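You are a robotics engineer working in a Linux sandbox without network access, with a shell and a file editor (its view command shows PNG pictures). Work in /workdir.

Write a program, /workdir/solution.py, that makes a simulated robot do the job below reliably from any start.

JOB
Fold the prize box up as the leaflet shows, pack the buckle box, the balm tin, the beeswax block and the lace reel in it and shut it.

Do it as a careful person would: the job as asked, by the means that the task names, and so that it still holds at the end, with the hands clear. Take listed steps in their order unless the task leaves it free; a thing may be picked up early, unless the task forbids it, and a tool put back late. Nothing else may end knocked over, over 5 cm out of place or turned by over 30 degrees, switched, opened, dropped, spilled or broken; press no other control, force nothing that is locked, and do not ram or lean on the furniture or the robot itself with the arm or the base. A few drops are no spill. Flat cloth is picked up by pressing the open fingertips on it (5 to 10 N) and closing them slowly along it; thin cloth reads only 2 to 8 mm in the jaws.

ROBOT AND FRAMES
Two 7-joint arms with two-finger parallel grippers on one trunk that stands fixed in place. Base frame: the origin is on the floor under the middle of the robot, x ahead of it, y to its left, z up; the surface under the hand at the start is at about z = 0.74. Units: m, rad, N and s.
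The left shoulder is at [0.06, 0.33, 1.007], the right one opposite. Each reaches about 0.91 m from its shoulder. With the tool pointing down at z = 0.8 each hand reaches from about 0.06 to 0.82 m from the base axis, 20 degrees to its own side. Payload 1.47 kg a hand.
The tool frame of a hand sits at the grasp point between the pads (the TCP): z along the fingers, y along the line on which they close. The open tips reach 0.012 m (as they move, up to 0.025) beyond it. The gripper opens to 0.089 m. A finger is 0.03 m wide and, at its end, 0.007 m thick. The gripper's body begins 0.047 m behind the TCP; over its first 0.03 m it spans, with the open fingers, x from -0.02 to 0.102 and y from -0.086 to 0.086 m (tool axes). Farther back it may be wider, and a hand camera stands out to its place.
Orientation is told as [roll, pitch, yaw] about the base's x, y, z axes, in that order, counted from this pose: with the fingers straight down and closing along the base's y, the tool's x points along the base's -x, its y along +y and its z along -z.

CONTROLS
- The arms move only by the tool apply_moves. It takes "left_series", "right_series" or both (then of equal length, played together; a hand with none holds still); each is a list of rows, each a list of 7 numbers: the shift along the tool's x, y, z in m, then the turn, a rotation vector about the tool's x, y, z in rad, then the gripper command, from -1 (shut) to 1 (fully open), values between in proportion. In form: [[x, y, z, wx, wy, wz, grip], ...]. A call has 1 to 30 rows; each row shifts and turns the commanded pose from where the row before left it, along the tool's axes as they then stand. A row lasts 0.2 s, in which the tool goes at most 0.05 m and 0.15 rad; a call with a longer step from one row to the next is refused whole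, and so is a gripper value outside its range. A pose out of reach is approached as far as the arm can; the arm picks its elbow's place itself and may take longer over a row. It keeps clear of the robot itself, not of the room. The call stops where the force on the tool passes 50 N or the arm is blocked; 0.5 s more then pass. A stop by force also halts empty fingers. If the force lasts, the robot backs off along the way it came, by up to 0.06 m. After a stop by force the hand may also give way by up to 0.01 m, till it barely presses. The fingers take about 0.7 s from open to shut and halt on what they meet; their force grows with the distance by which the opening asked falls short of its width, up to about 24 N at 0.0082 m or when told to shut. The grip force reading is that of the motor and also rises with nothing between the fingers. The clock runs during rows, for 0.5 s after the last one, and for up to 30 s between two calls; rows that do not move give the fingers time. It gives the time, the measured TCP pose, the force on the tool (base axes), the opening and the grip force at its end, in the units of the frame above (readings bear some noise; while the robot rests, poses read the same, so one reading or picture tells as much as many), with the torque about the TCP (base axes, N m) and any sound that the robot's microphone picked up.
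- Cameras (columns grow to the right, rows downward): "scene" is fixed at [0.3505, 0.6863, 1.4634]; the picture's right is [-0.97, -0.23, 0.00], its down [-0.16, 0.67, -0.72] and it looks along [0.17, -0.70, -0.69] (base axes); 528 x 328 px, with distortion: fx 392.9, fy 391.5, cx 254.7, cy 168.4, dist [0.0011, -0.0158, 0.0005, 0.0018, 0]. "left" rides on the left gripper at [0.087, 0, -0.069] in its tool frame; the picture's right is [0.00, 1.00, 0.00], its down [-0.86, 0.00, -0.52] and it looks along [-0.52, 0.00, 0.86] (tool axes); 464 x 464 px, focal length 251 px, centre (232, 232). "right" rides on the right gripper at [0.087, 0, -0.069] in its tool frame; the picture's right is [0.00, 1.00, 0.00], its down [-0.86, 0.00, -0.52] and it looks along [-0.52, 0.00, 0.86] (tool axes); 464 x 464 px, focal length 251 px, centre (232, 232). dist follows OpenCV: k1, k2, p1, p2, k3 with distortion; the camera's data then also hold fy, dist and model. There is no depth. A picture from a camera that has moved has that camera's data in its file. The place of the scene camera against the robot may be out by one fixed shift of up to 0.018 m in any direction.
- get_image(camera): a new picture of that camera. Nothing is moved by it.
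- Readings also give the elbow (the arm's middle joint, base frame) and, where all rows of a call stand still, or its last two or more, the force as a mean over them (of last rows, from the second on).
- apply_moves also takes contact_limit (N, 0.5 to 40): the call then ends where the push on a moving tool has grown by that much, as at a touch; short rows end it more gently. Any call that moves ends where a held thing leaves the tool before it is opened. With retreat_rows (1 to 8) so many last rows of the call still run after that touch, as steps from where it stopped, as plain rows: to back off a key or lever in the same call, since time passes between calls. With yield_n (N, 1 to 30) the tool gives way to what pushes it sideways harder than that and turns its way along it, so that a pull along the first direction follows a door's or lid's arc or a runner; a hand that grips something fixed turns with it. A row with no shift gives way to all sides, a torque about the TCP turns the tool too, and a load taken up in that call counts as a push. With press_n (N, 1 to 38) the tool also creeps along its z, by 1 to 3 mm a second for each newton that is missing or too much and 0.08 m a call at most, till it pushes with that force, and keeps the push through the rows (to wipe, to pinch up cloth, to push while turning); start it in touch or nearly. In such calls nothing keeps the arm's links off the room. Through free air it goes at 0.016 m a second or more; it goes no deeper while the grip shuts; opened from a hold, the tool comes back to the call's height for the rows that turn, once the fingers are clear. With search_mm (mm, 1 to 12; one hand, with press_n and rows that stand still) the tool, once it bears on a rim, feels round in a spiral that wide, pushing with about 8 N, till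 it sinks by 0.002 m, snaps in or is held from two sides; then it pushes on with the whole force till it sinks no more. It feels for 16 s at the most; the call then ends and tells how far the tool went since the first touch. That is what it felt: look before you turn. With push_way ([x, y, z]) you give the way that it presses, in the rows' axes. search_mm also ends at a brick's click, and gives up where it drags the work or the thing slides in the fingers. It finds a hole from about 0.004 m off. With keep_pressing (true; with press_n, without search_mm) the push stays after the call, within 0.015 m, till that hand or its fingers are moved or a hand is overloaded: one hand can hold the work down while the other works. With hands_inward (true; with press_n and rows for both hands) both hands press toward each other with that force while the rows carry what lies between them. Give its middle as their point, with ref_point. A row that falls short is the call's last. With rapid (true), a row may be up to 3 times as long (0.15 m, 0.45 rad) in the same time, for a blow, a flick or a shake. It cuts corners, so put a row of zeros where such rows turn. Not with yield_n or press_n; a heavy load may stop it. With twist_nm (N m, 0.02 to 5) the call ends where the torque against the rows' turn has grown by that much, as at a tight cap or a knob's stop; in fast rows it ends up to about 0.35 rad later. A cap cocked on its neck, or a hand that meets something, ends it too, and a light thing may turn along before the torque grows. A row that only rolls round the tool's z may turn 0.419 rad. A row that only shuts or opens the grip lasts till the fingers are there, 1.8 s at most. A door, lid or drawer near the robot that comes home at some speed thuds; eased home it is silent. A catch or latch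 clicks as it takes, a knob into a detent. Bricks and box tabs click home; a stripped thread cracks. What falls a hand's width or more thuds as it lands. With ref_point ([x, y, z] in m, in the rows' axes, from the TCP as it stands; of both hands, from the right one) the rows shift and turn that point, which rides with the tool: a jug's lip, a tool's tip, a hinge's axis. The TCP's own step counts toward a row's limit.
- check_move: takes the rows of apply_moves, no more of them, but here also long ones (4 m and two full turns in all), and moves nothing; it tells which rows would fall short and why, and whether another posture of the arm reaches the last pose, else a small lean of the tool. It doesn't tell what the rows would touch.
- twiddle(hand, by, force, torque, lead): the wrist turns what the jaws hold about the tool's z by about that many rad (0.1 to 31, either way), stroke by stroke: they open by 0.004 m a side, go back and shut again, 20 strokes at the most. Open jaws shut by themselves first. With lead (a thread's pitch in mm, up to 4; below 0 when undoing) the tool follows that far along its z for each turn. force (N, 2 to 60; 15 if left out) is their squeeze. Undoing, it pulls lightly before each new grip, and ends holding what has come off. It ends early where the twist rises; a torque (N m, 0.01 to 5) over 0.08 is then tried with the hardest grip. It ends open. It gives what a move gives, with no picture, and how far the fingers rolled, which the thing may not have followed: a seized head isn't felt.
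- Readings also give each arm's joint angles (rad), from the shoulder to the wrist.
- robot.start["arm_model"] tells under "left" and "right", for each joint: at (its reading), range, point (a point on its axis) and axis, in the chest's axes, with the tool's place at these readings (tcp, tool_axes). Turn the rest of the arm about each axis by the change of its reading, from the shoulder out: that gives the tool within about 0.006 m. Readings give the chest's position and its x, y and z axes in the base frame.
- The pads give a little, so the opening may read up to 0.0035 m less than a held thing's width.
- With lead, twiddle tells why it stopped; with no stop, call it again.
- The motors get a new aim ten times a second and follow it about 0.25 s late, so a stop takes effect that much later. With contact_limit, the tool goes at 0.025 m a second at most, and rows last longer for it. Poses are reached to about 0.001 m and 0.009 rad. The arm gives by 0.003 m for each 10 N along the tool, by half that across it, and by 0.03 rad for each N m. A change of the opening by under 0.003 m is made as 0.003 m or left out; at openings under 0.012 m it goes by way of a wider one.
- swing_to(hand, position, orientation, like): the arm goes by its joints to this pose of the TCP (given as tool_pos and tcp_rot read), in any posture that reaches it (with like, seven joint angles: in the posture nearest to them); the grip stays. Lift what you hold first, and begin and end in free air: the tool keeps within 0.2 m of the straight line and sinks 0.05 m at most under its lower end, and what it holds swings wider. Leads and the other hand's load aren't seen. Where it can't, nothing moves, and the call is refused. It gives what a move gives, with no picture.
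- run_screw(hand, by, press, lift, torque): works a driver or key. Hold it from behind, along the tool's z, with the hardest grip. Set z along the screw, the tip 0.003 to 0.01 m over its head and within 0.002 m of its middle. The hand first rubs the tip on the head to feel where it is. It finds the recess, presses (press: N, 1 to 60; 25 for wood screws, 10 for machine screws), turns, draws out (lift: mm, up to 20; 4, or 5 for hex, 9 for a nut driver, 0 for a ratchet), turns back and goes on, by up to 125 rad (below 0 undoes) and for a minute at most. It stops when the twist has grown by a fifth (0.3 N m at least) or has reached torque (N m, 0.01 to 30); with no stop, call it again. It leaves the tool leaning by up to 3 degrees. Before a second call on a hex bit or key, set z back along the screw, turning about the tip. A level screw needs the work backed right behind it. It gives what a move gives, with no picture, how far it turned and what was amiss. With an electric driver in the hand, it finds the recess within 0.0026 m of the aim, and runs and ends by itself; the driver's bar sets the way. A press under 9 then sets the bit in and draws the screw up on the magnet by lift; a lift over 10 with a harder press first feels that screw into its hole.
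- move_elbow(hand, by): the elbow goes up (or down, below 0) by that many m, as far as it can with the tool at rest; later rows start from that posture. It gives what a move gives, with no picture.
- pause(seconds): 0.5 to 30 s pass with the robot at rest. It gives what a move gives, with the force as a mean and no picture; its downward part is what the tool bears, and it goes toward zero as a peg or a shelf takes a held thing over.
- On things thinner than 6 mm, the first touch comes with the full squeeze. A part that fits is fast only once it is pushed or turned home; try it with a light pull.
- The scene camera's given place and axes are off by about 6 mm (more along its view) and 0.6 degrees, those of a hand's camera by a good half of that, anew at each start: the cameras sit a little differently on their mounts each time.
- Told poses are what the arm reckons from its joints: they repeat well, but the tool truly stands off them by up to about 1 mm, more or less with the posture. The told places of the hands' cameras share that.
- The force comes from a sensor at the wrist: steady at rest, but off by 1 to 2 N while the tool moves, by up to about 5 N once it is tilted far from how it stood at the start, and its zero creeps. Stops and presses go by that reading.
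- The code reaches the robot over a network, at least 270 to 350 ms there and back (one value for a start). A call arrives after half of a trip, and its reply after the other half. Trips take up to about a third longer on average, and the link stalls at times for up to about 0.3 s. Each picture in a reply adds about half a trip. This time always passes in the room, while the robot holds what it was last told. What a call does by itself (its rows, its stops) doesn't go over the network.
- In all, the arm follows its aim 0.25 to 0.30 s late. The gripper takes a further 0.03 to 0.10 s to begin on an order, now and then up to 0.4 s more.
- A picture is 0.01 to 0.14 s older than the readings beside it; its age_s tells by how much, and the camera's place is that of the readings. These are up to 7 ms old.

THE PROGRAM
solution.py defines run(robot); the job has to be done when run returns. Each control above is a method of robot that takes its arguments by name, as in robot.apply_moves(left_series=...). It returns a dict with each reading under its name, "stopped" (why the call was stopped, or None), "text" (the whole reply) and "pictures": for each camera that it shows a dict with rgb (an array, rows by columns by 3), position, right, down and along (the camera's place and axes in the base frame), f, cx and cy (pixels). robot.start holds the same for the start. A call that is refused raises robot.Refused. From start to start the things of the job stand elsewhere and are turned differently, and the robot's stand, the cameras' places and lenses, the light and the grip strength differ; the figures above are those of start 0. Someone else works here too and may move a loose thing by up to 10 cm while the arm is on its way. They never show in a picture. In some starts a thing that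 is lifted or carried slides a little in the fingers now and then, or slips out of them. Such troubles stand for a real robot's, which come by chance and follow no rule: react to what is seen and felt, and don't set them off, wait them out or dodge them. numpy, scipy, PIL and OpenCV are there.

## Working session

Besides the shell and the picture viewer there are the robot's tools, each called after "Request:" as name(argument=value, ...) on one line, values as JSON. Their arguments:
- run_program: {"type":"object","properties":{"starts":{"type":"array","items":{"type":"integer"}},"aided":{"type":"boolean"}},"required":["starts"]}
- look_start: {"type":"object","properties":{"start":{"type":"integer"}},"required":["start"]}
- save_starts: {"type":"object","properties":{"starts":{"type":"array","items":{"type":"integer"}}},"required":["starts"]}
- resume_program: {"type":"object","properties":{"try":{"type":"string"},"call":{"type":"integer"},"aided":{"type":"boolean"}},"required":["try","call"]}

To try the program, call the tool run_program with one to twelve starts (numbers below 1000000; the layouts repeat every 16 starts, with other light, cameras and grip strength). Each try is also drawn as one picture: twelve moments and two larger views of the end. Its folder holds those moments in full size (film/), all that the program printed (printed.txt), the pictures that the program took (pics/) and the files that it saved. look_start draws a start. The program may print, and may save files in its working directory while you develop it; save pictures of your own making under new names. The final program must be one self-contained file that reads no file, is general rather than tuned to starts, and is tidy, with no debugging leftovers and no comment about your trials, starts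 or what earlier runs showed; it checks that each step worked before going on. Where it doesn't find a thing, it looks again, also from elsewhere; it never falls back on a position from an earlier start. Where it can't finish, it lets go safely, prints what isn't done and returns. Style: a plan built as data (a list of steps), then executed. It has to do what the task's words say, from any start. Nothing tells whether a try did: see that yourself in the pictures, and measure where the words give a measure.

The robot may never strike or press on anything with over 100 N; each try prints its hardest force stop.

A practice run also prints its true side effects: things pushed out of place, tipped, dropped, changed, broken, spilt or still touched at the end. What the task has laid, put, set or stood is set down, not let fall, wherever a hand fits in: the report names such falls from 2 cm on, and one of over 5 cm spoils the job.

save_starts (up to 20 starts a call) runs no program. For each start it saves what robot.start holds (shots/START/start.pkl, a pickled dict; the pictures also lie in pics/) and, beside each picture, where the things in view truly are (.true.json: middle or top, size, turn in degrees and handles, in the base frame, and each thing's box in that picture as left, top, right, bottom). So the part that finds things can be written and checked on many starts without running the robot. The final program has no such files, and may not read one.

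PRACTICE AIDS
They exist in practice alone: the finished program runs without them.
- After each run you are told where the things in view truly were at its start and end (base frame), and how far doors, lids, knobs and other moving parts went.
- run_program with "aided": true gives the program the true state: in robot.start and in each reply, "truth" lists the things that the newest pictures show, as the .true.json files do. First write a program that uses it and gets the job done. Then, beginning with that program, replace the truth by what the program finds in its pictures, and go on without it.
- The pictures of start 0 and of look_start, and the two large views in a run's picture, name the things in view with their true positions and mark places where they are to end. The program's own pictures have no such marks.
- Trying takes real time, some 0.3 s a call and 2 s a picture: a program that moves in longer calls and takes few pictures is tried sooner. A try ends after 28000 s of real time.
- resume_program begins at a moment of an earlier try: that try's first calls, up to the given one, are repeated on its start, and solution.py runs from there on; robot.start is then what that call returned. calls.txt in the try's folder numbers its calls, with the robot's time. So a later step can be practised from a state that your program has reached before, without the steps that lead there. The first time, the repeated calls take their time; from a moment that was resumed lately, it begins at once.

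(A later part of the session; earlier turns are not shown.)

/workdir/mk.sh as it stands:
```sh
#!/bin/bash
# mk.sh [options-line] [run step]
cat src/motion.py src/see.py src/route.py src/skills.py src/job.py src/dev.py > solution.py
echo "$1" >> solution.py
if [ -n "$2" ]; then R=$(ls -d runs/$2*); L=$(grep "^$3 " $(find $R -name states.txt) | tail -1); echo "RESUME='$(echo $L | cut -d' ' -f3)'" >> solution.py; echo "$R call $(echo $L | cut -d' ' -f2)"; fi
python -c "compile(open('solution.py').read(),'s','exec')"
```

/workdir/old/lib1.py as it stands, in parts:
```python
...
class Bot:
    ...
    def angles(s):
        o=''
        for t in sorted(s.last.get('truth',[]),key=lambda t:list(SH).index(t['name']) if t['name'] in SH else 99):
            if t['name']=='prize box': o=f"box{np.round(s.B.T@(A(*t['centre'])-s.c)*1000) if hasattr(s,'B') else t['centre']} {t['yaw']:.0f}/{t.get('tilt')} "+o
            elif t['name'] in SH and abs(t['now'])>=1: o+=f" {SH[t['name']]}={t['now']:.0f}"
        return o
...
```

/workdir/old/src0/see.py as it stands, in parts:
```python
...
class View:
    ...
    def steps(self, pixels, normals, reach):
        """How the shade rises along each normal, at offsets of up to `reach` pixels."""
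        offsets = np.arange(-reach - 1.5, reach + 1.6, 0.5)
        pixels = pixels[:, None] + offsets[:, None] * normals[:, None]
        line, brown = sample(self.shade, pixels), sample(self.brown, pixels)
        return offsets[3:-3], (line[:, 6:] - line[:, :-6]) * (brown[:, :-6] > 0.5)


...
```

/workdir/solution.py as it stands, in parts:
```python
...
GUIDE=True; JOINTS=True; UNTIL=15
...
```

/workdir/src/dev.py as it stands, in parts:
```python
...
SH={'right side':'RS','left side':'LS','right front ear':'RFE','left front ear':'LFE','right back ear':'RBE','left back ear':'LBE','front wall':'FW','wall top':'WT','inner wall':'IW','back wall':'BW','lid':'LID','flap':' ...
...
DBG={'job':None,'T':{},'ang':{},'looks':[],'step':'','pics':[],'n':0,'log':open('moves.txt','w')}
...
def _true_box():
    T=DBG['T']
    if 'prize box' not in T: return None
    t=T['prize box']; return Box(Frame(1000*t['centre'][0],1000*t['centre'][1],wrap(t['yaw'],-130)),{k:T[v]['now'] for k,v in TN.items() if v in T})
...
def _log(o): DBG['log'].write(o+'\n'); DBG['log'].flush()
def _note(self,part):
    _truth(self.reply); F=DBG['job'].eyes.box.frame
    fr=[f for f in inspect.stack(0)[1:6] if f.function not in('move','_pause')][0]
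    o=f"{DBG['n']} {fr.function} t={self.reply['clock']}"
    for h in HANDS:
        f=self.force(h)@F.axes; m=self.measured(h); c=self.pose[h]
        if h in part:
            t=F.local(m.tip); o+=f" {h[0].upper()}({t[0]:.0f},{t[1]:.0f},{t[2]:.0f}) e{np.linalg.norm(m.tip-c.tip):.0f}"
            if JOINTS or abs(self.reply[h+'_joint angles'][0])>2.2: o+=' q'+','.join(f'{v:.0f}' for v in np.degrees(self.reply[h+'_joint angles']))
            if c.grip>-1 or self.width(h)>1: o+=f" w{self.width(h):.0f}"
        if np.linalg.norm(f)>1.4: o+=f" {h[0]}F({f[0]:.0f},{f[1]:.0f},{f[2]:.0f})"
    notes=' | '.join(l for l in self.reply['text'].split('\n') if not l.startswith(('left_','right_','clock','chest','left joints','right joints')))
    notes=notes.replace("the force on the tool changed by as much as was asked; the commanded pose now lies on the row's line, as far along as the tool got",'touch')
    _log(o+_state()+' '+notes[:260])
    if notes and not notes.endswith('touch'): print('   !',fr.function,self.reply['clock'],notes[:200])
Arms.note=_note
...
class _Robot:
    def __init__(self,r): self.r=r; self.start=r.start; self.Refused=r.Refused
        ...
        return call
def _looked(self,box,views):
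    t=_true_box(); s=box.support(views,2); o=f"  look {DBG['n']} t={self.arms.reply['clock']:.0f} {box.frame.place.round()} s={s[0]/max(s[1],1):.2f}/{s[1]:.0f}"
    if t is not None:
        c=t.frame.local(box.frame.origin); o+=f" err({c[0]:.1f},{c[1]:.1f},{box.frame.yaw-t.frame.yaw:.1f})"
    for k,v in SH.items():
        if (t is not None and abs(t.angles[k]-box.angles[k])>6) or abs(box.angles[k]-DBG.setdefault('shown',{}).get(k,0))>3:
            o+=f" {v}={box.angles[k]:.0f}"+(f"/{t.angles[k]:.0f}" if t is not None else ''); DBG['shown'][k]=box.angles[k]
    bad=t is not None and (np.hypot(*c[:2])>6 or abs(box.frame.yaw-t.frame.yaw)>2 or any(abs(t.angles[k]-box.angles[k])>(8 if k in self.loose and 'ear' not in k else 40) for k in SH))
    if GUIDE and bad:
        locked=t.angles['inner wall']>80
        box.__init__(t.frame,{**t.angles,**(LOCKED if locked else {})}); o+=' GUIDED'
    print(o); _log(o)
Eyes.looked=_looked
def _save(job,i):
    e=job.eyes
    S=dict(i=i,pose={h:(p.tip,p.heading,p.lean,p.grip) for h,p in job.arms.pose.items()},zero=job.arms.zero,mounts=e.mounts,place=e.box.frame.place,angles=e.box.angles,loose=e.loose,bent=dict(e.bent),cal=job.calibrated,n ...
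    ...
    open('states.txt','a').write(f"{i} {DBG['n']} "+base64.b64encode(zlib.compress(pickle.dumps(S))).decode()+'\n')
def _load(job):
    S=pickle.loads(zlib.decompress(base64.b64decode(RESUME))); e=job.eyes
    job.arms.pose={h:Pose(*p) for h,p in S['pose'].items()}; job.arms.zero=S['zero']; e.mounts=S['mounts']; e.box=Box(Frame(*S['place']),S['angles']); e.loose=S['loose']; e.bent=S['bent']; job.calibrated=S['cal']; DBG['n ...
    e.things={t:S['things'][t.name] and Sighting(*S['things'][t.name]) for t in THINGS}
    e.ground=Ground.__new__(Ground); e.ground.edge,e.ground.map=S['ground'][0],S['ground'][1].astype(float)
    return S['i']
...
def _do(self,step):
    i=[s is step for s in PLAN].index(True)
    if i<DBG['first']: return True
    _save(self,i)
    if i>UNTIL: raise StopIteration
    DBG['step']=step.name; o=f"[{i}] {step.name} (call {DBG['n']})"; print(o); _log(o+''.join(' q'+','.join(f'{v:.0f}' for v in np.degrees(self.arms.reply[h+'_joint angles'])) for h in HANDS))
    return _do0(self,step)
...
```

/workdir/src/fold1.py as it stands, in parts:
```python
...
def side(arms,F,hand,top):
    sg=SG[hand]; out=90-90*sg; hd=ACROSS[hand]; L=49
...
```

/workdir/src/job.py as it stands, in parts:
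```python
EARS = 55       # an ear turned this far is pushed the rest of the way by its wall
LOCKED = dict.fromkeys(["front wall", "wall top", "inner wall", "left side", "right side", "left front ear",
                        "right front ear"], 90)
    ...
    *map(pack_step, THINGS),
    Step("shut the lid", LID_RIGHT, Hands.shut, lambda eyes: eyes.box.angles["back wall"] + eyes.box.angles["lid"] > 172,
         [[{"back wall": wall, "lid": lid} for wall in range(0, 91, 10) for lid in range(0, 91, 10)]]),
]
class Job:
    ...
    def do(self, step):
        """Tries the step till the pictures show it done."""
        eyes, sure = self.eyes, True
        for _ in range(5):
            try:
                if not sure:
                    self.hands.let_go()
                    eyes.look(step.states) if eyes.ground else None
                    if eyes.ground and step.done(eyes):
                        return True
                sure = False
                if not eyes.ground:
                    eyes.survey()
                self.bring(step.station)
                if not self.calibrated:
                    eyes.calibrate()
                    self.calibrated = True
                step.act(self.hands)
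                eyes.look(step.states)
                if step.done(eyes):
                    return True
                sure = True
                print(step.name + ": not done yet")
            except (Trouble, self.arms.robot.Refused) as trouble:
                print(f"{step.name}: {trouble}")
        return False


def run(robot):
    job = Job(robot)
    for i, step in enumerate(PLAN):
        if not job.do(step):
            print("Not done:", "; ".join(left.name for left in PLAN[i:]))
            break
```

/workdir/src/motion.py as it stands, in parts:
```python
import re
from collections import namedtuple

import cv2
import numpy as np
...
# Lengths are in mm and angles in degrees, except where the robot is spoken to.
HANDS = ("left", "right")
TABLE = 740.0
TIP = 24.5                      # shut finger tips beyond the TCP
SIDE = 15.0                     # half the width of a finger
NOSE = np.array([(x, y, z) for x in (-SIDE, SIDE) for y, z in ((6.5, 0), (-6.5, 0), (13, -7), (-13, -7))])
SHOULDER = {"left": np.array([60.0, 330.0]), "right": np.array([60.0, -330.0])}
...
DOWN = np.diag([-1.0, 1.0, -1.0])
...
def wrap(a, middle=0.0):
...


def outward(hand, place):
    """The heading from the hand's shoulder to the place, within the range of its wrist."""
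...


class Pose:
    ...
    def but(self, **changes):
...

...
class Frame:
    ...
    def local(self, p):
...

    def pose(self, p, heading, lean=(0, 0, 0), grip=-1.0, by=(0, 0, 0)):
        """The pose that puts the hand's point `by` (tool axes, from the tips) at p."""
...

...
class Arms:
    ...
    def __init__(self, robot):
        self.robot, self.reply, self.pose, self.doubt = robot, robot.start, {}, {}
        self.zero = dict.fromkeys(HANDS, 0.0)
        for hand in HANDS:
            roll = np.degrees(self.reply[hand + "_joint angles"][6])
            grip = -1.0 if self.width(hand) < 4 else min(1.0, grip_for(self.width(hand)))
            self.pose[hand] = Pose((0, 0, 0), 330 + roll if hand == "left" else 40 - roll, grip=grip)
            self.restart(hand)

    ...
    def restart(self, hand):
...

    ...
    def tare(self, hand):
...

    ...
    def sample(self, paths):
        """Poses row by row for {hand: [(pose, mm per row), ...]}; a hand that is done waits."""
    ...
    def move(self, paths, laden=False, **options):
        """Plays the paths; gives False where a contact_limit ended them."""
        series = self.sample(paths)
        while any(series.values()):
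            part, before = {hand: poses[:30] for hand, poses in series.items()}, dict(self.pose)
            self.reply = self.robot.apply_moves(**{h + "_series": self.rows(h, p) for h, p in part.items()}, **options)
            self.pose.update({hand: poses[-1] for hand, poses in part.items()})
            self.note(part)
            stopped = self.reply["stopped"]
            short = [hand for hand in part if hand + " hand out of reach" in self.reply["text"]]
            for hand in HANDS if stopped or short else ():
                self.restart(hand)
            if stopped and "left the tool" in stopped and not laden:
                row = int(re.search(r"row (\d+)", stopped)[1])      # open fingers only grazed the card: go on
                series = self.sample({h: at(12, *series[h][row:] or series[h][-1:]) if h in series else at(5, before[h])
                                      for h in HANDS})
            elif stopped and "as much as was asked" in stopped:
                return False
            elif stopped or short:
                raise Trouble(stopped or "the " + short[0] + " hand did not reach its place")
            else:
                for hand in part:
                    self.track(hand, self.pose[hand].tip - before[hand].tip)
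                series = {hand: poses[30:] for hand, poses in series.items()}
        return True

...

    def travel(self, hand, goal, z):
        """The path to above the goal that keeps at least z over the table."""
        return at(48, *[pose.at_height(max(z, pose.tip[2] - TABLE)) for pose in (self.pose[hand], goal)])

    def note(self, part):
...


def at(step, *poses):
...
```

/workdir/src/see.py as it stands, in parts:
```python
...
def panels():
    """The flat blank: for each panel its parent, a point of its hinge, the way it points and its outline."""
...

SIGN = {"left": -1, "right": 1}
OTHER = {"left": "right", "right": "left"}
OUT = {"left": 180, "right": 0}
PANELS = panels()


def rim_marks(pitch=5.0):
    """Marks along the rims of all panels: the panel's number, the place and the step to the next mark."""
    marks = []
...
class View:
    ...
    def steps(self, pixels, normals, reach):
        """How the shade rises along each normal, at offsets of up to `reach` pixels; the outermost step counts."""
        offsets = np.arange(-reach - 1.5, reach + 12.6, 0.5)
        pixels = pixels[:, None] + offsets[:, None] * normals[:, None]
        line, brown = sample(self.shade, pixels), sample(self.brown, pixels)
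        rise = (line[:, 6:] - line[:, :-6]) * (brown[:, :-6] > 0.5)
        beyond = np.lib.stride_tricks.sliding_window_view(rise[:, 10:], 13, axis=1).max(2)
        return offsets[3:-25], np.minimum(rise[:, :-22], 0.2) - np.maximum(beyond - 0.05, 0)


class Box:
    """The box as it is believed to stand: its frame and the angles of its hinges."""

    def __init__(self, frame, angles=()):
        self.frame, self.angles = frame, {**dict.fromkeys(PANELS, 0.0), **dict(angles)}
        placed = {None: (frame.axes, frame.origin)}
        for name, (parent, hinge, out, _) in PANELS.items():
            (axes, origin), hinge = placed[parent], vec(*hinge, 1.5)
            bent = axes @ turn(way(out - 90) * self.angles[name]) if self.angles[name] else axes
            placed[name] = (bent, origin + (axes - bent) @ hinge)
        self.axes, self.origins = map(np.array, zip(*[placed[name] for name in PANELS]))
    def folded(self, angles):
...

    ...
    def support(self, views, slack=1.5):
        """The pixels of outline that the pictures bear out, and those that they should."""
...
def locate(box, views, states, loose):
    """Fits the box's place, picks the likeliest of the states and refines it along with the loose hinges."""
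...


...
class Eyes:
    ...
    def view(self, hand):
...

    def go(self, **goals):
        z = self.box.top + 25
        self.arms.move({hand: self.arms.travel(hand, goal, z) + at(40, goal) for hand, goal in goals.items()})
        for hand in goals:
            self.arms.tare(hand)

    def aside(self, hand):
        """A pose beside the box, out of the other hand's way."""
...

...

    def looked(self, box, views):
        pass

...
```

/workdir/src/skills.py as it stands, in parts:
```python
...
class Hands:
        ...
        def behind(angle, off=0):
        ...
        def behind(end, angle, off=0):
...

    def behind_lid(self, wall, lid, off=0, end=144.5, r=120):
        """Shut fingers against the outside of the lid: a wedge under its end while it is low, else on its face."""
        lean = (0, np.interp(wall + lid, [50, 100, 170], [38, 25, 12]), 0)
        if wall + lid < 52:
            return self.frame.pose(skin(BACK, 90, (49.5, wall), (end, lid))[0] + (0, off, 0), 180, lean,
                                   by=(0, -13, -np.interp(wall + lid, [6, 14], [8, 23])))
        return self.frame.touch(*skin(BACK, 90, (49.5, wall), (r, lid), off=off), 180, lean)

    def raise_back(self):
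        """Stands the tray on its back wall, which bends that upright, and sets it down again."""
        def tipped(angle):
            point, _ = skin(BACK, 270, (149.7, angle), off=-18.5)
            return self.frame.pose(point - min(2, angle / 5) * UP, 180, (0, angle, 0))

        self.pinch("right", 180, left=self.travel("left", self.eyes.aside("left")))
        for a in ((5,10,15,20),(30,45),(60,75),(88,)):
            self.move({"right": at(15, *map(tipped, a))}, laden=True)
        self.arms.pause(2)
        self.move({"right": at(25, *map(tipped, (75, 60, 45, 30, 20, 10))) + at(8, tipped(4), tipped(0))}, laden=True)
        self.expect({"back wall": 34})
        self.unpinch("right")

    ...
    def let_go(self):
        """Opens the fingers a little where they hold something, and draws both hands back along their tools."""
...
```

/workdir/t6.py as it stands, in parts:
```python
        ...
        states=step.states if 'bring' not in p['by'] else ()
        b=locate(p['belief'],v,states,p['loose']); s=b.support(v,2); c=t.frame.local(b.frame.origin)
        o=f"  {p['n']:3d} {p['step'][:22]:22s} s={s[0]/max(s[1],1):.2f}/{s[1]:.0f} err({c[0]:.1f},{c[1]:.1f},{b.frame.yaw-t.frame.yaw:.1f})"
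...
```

```bash
cd /workdir; python - <<'E'
s=open('src/see.py').read()
a=s.index('        """How the shade rises along'); b=s.index('\n\nclass Box')
s=s[:a]+'''        """How the shade rises along each normal, at offsets of up to `reach` pixels."""
        offsets = np.arange(-reach - 1.5, reach + 1.6, 0.5)
        pixels = pixels[:, None] + offsets[:, None] * normals[:, None]
        line, brown = sample(self.shade, pixels), sample(self.brown, pixels)
        return offsets[3:-3], (line[:, 6:] - line[:, :-6]) * (brown[:, :-6] > 0.5)
'''+s[b:]
s=s.replace('''SIGN = {"left": -1, "right": 1}
OTHER = {"left": "right", "right": "left"}
OUT = {"left": 180, "right": 0}
PANELS = panels()
''','''PANELS = panels()
# The rolled front shows best by the inner rim of its top; so its model leans in as far as that rim.
LOCKED = {"front wall": 101, "wall top": 79, "inner wall": 90, "left side": 90, "right side": 90,
          "left front ear": 125, "right front ear": 125}
''')
s=s.replace('''        for hand in goals:
            self.arms.tare(hand)
''','''        for hand, goal in goals.items():
            self.arms.unwind(hand, goal)
            self.arms.tare(hand)
''')
s=s.replace('''    def looked(self''','''    def lid_angle(self):
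        """How far the nearly shut lid has come over, by a slanting look from behind."""
        frame = self.box.frame
        self.go(right=frame.pose((0, 230, 230), 180, (13, 32, 0), by=(87, 0, -69 - TIP)))
        views = [self.view("right")]
        return 180

    def looked(self''')
open('src/see.py','w').write(s)

s=open('src/motion.py').read()
s=s.replace('''HANDS = ("left", "right")
''','''HANDS = ("left", "right")
SIGN = {"left": -1, "right": 1}
OTHER = {"left": "right", "right": "left"}
OUT = {"left": 180, "right": 0}
''')
s=s.replace('''    def travel(self''','''    def unwind(self, hand, pose):
        """Swings to the pose with the elbow over the arm, if that has wandered to the side."""
        if abs(self.reply[hand + "_joint angles"][2]) > 0.6:
            out = outward(hand, pose.tip)
            like = np.radians([SIGN[hand] * wrap(out), 0, 0, 120, 0, 50, SIGN[hand] * (out - pose.heading)])
            self.reply = self.robot.swing_to(hand=hand, position=(pose.tcp / 1000).tolist(), like=like.tolist(),
                                             orientation=Rotation.from_matrix(pose.axes @ DOWN).as_euler("xyz").tolist())
            self.pose[hand] = pose.but(grip=self.pose[hand].grip)
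            self.restart(hand)
            self.note({hand: 0})

    def travel(self''')
s=s.replace('''            self.note(part)
''','''            self.note(part)
            self.clicks += self.reply["text"].count("click")
''').replace('''        self.zero = dict.fromkeys(HANDS, 0.0)
''','''        self.zero, self.clicks = dict.fromkeys(HANDS, 0.0), 0
''')
open('src/motion.py','w').write(s)

s=open('src/job.py').read()
a=s.index('LOCKED = '); b=s.index('Step = ')
s=s[:a]+s[b:]
s=s.replace('''lambda eyes: eyes.box.angles["back wall"] + eyes.box.angles["lid"] > 172,''','''
         lambda eyes: eyes.box.angles["back wall"] + eyes.box.angles["lid"] > 150 and eyes.lid_angle() > 175,''').replace("Hands.shut, \n","Hands.shut,\n")
s=s.replace('''                    self.hands.let_go()
''','''                    self.hands.withdraw()
''')
s=s.replace('''            print("Not done:"''','''            job.hands.withdraw()
            print("Not done:"''')
open('src/job.py','w').write(s)

s=open('src/skills.py').read()
s=s.replace('''        for a in ((5,10,15,20),(30,45),(60,75),(88,)):
            self.move({"right": at(15, *map(tipped, a))}, laden=True)
''','''        self.move({"right": at(15, *map(tipped, (5, 10, 20, 30, 45, 60, 75, 90)))}, laden=True)
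''')
s=s.replace('''    def behind_lid(self, wall, lid, off=0, end=144.5, r=120):''','''    def behind_lid(self, wall, lid, off=0, r=120):''').replace("(49.5, wall), (end, lid))[0]","(49.5, wall), (144.5, lid))[0]").replace("by=(0, -13, -np.interp(wall + lid, [6, 14], [8, 23])))","by=(0, -13, -23))")
s+='''
    def withdraw(self):
        """Lets go and takes the hands to their own sides, one at a time, as far as each can."""
        with suppress(Trouble, self.arms.robot.Refused):
            self.let_go()
        for hand in ("left", "right", "left"):
            goal = self.eyes.aside(hand).but(grip=self.arms.pose[hand].grip)
            with suppress(Trouble, self.arms.robot.Refused):
                self.move({hand: self.travel(hand, goal)})
            with suppress(self.arms.robot.Refused):
                self.arms.unwind(hand, goal)
'''
open('src/skills.py','w').write(s)
s=open('src/motion.py').read()
s=s.replace("from collections import namedtuple\n","from collections import namedtuple\nfrom contextlib import suppress\n")
open('src/motion.py','w').write(s)
s=open('t6.py').read()
s=s.replace("        b=locate(p['belief']","        if p['belief'].angles['inner wall']==90: p['belief']=p['belief'].folded(LOCKED); t=t.folded(LOCKED)\n        b=locate(p['belief']")
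open('t6.py','w').write(s)
E
python t6.py 049_start1 050 | grep -vE "side|ears"; bash mk.sh "GUIDE=True; JOINTS=True; UNTIL=15" 049_start17 10;  sed -i 's/^def _load(job):/def _load(job):/; s/e.box=Box(Frame(\*S\[.place.\]),S\[.angles.\]);/e.box=Box(Frame(*S["place"]),{**S["angles"],**(LOCKED if S["angles"]["inner wall"]==90 else {})});/' src/dev.py; bash mk.sh "GUIDE=True; JOINTS=True; UNTIL=15" 049_start17 10
```

```text
runs/049_start16
  136 roll the front over an s=0.99/1278 err(-1.2,0.0,0.3)
  142 raise the back wall    s=0.99/1275 err(-2.5,-2.9,-0.1)
  160 raise the back wall    s=0.84/1019 err(-2.5,-3.7,-0.9)
  168 lay the lid back       s=0.81/1277 err(-2.8,-3.0,-0.5)
  174 fold up the right wing s=0.82/1278 err(-1.6,-0.7,-0.4)
  187 fold up the right wing s=0.82/1261 err(-1.1,-0.4,-0.2) RW=25/1
  200 fold up the right wing s=0.81/1264 err(-2.0,-0.4,-0.2) RW=20/1
  226 fold up the right wing s=0.89/1251 err(-1.0,0.3,-0.4)
  251 fold up the left wing  s=0.96/1419 err(-1.1,-0.1,0.1) LW=106/92
  257 fold up the flap       s=0.98/1208 err(-2.9,-3.6,-0.5)
  279 fold up the flap       s=0.98/1242 err(-2.7,-3.6,-0.6)
  295 raise the lid          s=0.99/1126 err(-2.4,-3.3,-0.7)
  307 pack the buckle box    s=0.99/1119 err(-2.8,-3.4,-0.8)
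runs/049_start17
  147 roll the front over an s=0.99/1244 err(-0.6,-1.3,-0.1)
  153 raise the back wall    s=0.99/1193 err(0.3,-2.4,0.2)
  171 raise the back wall    s=0.88/912 err(0.5,-2.8,-0.1)
  179 lay the lid back       s=0.83/1199 err(0.0,-3.0,0.1)
  185 fold up the right wing s=0.85/1271 err(-0.9,-2.4,-0.3)
  212 fold up the right wing s=0.88/1263 err(-1.1,-1.6,-0.2) RW=99/93
  225 fold up the left wing  s=0.87/1272 err(-1.1,-2.5,-0.4) LW=15/0
  251 fold up the left wing  s=0.97/1194 err(-1.3,-1.5,-0.5) LW=101/94
  257 fold up the flap       s=0.97/1204 err(0.6,-3.4,-0.2)
  280 fold up the flap       s=0.99/1225 err(0.5,-2.3,-0.2)
  297 raise the lid          s=0.98/1055 err(0.0,-2.9,-0.2) BW=9/5 LID=0/30 RW=83/93 LW=99/94
  313 raise the lid          s=0.98/1137 err(0.4,-2.8,-0.1)
  329 raise the lid          s=0.98/1161 err(-0.2,-2.3,-0.3)
  345 raise the lid          s=0.99/1143 err(0.2,-3.0,-0.3)
  362 raise the lid          s=0.99/1139 err(-0.4,-3.3,-0.3)
runs/050_start17
  291 raise the lid          s=0.97/1172 err(-0.0,-2.6,0.0) RW=100/93
  303 pack the buckle box    s=0.97/1146 err(0.7,-2.3,-0.1) RW=100/93
runs/049_start17 call 280
runs/049_start17 call 280
```

Request:
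resume_program(try="049_start17", call=280, aided=true)

```text
start 17: the program ran to its end; ended at 922 s after 76 calls; force stops 0; side effects: none; picture: runs/051_start17/film.png
truly, at the start (base frame, m): prize box middle [0.475, -0.101, 0.741], turned -73.0 degrees; buckle box middle [0.593, 0.257, 0.762], turned -73.0 degrees; prize box inside top [0.477, -0.1, 0.743], turned -73.0 degrees; balm tin middle [0.488, 0.224, 0.762], turned -73.0 degrees; beeswax block middle [0.518, 0.129, 0.761], turned -73.0 degrees; lace reel middle [0.623, 0.162, 0.762], turned -73.0 degrees; prize box front wall middle [0.378, -0.131, 0.741], turned to -0.0 degrees (shut 90.0, open 0.0); prize box wall top middle [0.352, -0.139, 0.741], turned to -0.0 degrees (shut 90.0, open 0.0); prize box right side middle [0.51, -0.212, 0.741], turned to 0.0 degrees (shut 90.0, open 0.0); prize box inner wall middle [0.326, -0.147, 0.741], turned to -0.0 degrees (shut 90.0, open 0.0); prize box right front ear middle [0.412, -0.242, 0.741], turned to -0.0 degrees (shut 90.0, open 0.0); prize box left side middle [0.441, 0.01, 0.741], turned to 0.0 degrees (shut 90.0, open 0.0); prize box back wall middle [0.572, -0.071, 0.741], turned to -0.0 degrees (shut 90.0, open 0.0); prize box left front ear middle [0.343, -0.021, 0.741], turned to -0.0 degrees (shut 90.0, open 0.0); prize box right back ear middle [0.606, -0.182, 0.741], turned to 0.0 degrees (shut 90.0, open 0.0); prize box left back ear middle [0.537, 0.04, 0.741], turned to 0.0 degrees (shut 90.0, open 0.0)
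truly, at the end (base frame, m): lace reel middle [0.398, -0.079, 0.753], turned 29.0 degrees; prize box back wall middle [0.442, -0.182, 0.766], turned to 87.3 degrees (shut 90.0, open 0.0); prize box lid middle [0.442, -0.111, 0.793], turned to 90.5 degrees (shut 90.0, open 0.0); prize box right side middle [0.351, -0.104, 0.766], turned to 89.8 degrees (shut 90.0, open 0.0); small prize board middle [0.56, 0.194, 0.746], turned -73.0 degrees; prize box left lid wing middle [0.528, -0.108, 0.775], turned to 94.1 degrees (shut 90.0, open 0.0); prize box left side middle [0.534, -0.104, 0.766], turned to 89.8 degrees (shut 90.0, open 0.0); prize box lid flap middle [0.442, -0.039, 0.776], turned to 88.8 degrees (shut 90.0, open 0.0); prize box wall top middle [0.442, -0.031, 0.791], turned to 89.3 degrees (shut 90.0, open 0.0); prize box front wall middle [0.442, -0.027, 0.766], turned to 89.4 degrees (shut 90.0, open 0.0)
truly, parts that move: prize box front wall turns from 90 (shut) to 0 (open) degrees: -0 at the start, -0 to 90.5 on the way, 89.4 at the end; prize box wall top turns from 90 (shut) to 0 (open) degrees: -0 at the start, -0 to 90 on the way, 89.3 at the end; prize box right side turns from 90 (shut) to 0 (open) degrees: 0 at the start, 0 to 89.8 on the way, 89.8 at the end; prize box inner wall turns from 90 (shut) to 0 (open) degrees: -0 at the start, -0 to 90.8 on the way, 89.8 at the end; prize box right front ear turns from 90 (shut) to 0 (open) degrees: -0 at the start, -0 to -0 on the way, -0 at the end; prize box left side turns from 90 (shut) to 0 (open) degrees: 0 at the start, 0 to 89.8 on the way, 89.8 at the end; prize box back wall turns from 90 (shut) to 0 (open) degrees: -0 at the start, -0 to 90.5 on the way, 87.3 at the end; prize box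 left front ear turns from 90 (shut) to 0 (open) degrees: -0 at the start, -0 to -0 on the way, -0 at the end
[10] raise the lid (call 280)
  look 288 t=760 [ 442. -101. -180.] s=0.97/1140 err(0.1,-3.2,-0.1) RS=90/90 LS=90/90 RFE=125/0 LFE=125/0 RBE=85/85 LBE=85/86 FW=101/89 WT=79/89 IW=90/90 BW=35/36 FL=72/73 RW=99/93 LW=93/94 GUIDED
[11] pack the buckle box (call 288)
  look 301 t=788 [ 442. -101. -180.] s=0.98/1081 err(-0.0,-2.7,-0.1) RFE=125/0 LFE=125/0 FW=101/89 WT=79/89 RW=95/93 GUIDED
[12] pack the balm tin (call 301)
  look 313 t=815 [ 442. -101. -180.] s=0.97/1161 err(0.1,-2.9,-0.1) RFE=125/0 LFE=125/0 FW=101/89 WT=79/89 RW=100/93 GUIDED
[13] pack the beeswax block (call 313)
  look 326 t=844 [ 442. -101. -180.] s=0.98/1088 err(0.2,-2.9,-0.1) RFE=125/0 LFE=125/0 FW=101/89 WT=79/89 RW=96/93 GUIDED
[14] pack the lace reel (call 326)
  look 339 t=875 [ 442. -101. -180.] s=0.98/1079 err(0.0,-3.0,-0.1) RFE=125/0 LFE=125/0 FW=101/89 WT=79/89 GUIDED
[15] shut the lid (call 339)
  look 353 t=917 [ 442. -100. -180.] s=0.88/1693 err(0.2,-3.6,-0.3) RFE=125/0 LFE=125/0 FW=101/89 WT=79/89 BW=82/87 LID=91/90 FL=73/89 RW=93/93 GUIDED
```

View /workdir/runs/051_start17/film.png

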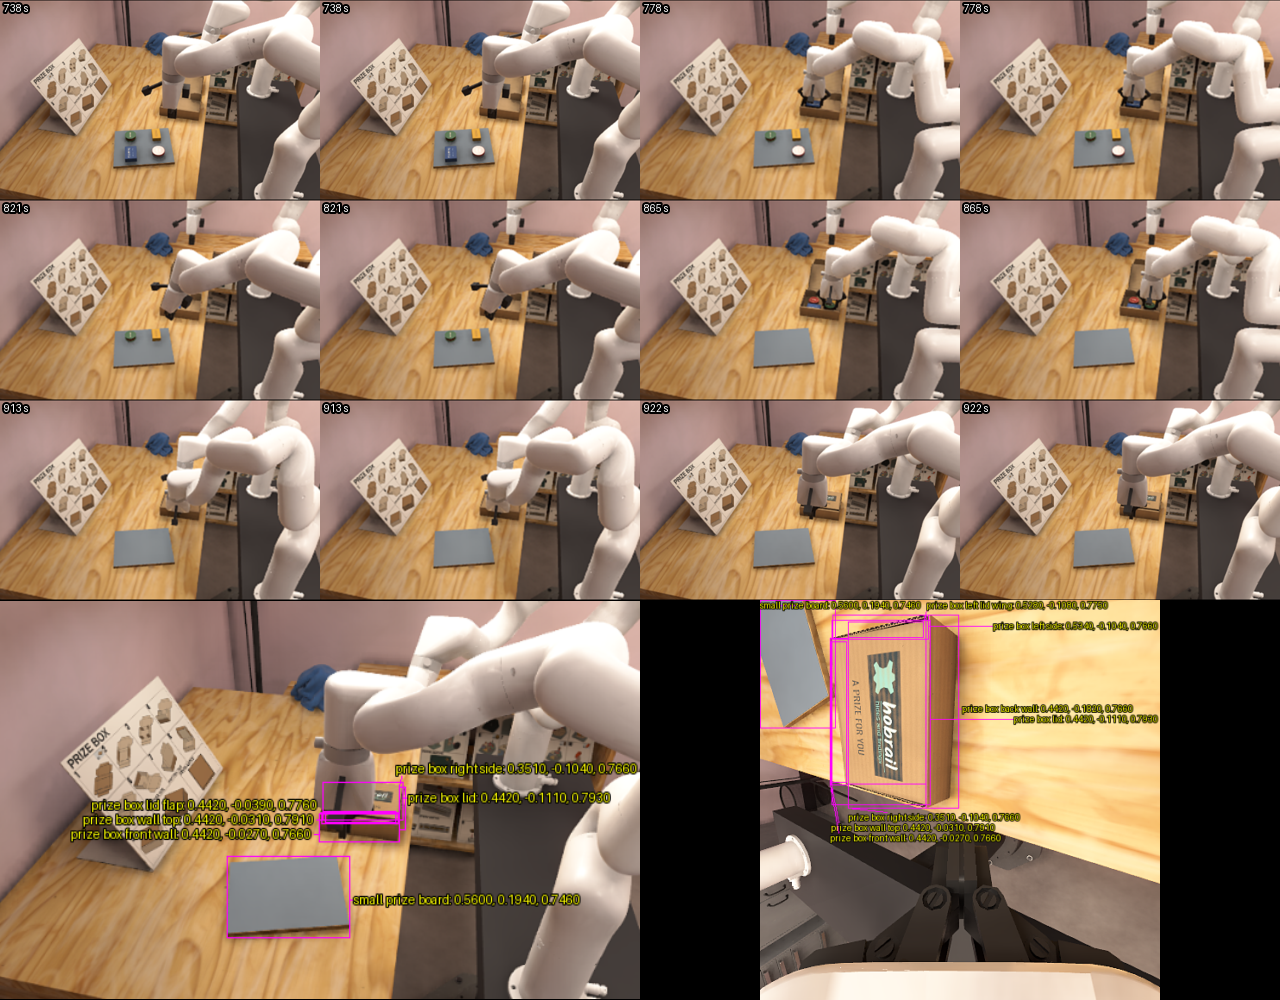

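```bash
cd /workdir; sed -n '/^\[11\]/,$p' runs/051_start17/moves.txt | sed -E 's/ q[-0-9,]+//g' | grep -vE "^[0-9]+ (go|pack) " | cut -c1-170; grep -E "unwind" runs/051_start17/moves.txt | cut -c1-120
```

```text
[11] pack the buckle box (call 288)
    felt 0.3 -0.2 1.4
296 set_down t=778.5 L(-36,-26,27) e1 w65 box(0,0) 0/0 
297 set_down t=780.9 L(-35,-26,4) e5 w65 box(0,0) 0/0 stopped in row 7 (left hand): touch
298 set_down t=783.6 L(-35,-25,90) e0 w73 box(0,0) 0/0 
300 unwind t=788.3 L(-0,-309,200) e0 box(0,0) 0/0 
  look 301 t=788 [ 442. -101. -180.] s=0.98/1081 err(-0.0,-2.7,-0.1) RFE=125/0 LFE=125/0 FW=101/89 WT=79/89 RW=95/93 GUIDED
[12] pack the balm tin (call 301)
    felt -1.0 -0.0 1.9
309 set_down t=806.8 L(-42,32,29) e0 w52 box(0,0) 0/0 
310 set_down t=809.3 L(-42,32,5) e4 w52 box(0,0) 0/0 stopped in row 7 (left hand): touch
311 set_down t=812.0 L(-43,32,90) e1 w59 box(0,0) 0/0 
  look 313 t=815 [ 442. -101. -180.] s=0.97/1161 err(0.1,-2.9,-0.1) RFE=125/0 LFE=125/0 FW=101/89 WT=79/89 RW=100/93 GUIDED
[13] pack the beeswax block (call 313)
315 unwind t=822.9 L(-16,-260,150) e0 box(0,0) 0/0 
    felt 1.1 0.1 2.5
322 set_down t=836.1 L(38,30,27) e1 w60 box(0,0) 0/0 
323 set_down t=838.6 L(38,29,3) e3 w60 box(0,0) 0/0 stopped in row 7 (left hand): touch
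324 set_down t=841.4 L(38,30,89) e1 w67 box(0,0) 0/0 
  look 326 t=844 [ 442. -101. -180.] s=0.98/1088 err(0.2,-2.9,-0.1) RFE=125/0 LFE=125/0 FW=101/89 WT=79/89 RW=96/93 GUIDED
[14] pack the lace reel (call 326)
    felt 0.2 -0.3 0.3
334 set_down t=864.5 L(44,-25,28) e1 w48 box(0,0) 0/0 
335 set_down t=867.1 L(44,-24,4) e2 w48 box(0,0) 0/0 stopped in row 7 (left hand): touch
336 set_down t=869.8 L(45,-24,90) e1 w56 box(0,0) 0/0 
338 unwind t=875.0 L(1,-310,200) e0 box(0,0) 0/0 
  look 339 t=875 [ 442. -101. -180.] s=0.98/1079 err(0.0,-3.0,-0.1) RFE=125/0 LFE=125/0 FW=101/89 WT=79/89 GUIDED
[15] shut the lid (call 339)
340 shut t=879.3 L(-0,-92,34) e1 R(-1,260,75) e1 box(0,0) 0/0 
341 shut t=886.2 R(0,25,118) e1 rF(-1,1,2) box(0,0) 0/0 RBE=90 LBE=90 BW=90 LID=40 
342 shut t=887.9 R(1,17,87) e1 rF(0,1,2) box(0,0) 0/0 LID=60 
343 shut t=891.4 L(-0,-89,107) e1 rF(-0,0,1) box(0,0) 0/0 
344 shut t=893.5 L(-0,-85,89) e1 R(1,16,87) e1 rF(0,1,1) box(0,0) 0/0 FL=79 
345 shut t=895.3 L(-0,-76,81) e1 lF(-1,-1,2) R(0,16,85) e0 box(0,0) 0/0 LID=64 FL=96 
346 shut t=897.0 L(0,-76,68) e1 lF(-0,-2,0) R(0,12,78) e1 rF(0,2,3) box(0,0) 0/0 LID=69 FL=101 
347 shut t=899.3 L(-0,-78,60) e1 lF(-1,-3,1) R(-0,3,69) e1 rF(0,3,4) box(0,0) 0/0 LID=76 
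348 shut t=902.6 L(-0,-92,40) e1 box(0,0) 0/0 FL=97 
349 shut t=905.7 R(0,-5,52) e0 rF(-0,0,2) box(0,0) 0/0 LID=90 FL=90 
350 shut t=912.6 box(0,0) 0/0 
351 shut t=914.5 L(0,-107,40) e0 R(1,-5,72) e1 box(0,0) 0/0 BW=87 
  look 353 t=917 [ 442. -100. -180.] s=0.88/1693 err(0.2,-3.6,-0.3) RFE=125/0 LFE=125/0 FW=101/89 WT=79/89 BW=82/87 LID=91/90 FL=73/89 RW=93/93 GUIDED
355 unwind t=921.6 R(65,176,135) e0 box(0,0) 0/0 
300 unwind t=788.3 L(-0,-309,200) e0 q17,-13,1,131,0,62,108 box(0,0) 0/0 
315 unwind t=822.9 L(-16,-260,150) e0 q24,-12,-1,143,-0,36,0 box(0,0) 0/0 
338 unwind t=875.0 L(1,-310,200) e0 q17,-13,1,131,0,62,108 box(0,0) 0/0 
355 unwind t=921.6 R(65,176,135) e0 q13,-33,-26,164,30,43,-31 box(0,0) 0/0 
```

```bash
cd /workdir; python - <<'E'
s=open('src/see.py').read()
a=s.index('    def lid_angle'); b=s.index('    def looked(self')
s=s[:a]+'''    def lid_angle(self):
        """How far the nearly shut lid has come over, by a slanting look from behind."""
        self.go(right=self.box.frame.pose((0, 220, 240), 360, (-10, 32, 0), by=(87, 0, -69 - TIP)))
        box = self.box.folded({"front wall": 90, "wall top": 90, "back wall": 88, "lid": 90})
        box = locate(box, [self.view("right")], [[{"lid": lid} for lid in range(60, 90, 2)]], ())
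        self.looked(box, [])
        return 88 + box.angles["lid"]

'''+s[b:]
s=s.replace('"front wall": 101, "wall top": 79','"front wall": 100, "wall top": 80')
open('src/see.py','w').write(s)
s=open('src/job.py').read()
s=s.replace("eyes.lid_angle() > 175","eyes.lid_angle() > 173")
open('src/job.py','w').write(s)
s=open('src/dev.py').read()
a=s.index('def _looked'); b=s.index('Eyes.looked=')
s=s[:a]+'''def _looked(self,box,views):
    t=_true_box(); s=box.support(views,2); o=f"  look {DBG['n']} t={self.arms.reply['clock']:.0f} {box.frame.place.round()} s={s[0]/max(s[1],1):.2f}/{s[1]:.0f}"
    locked=t is not None and t.angles['inner wall']>80 and box.angles['inner wall']==90
    keys=[k for k in SH if not(locked and k in LOCKED)]
    if t is not None:
        c=t.frame.local(box.frame.origin); o+=f" err({c[0]:.1f},{c[1]:.1f},{box.frame.yaw-t.frame.yaw:.1f})"
    for k in keys:
        if (t is not None and abs(t.angles[k]-box.angles[k])>6) or abs(box.angles[k]-DBG.setdefault('shown',{}).get(k,0))>3:
            o+=f" {SH[k]}={box.angles[k]:.0f}"+(f"/{t.angles[k]:.0f}" if t is not None else ''); DBG['shown'][k]=box.angles[k]
    bad=t is not None and (np.hypot(*c[:2])>6 or abs(box.frame.yaw-t.frame.yaw)>2 or any(abs(t.angles[k]-box.angles[k])>(10 if k in self.loose and 'ear' not in k and k!='flap' else 40) for k in keys))
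    if GUIDE and bad:
        box.__init__(t.frame,{**t.angles,**(LOCKED if locked else {})}); o+=' GUIDED'
    if bad or not views: print(o)
    _log(o)
'''+s[b:]
s=s.replace('''o=f"[{i}] {step.name} (call {DBG['n']})"; print(o);''','''o=f"[{i}] {step.name} (call {DBG['n']})";''')
s=s.replace('''if notes and not notes.endswith('touch'): print''','''if notes and not notes.endswith('touch') and 'click' not in notes: print''')
open('src/dev.py','w').write(s)
E
bash mk.sh ""
```

```text
(no output)
```

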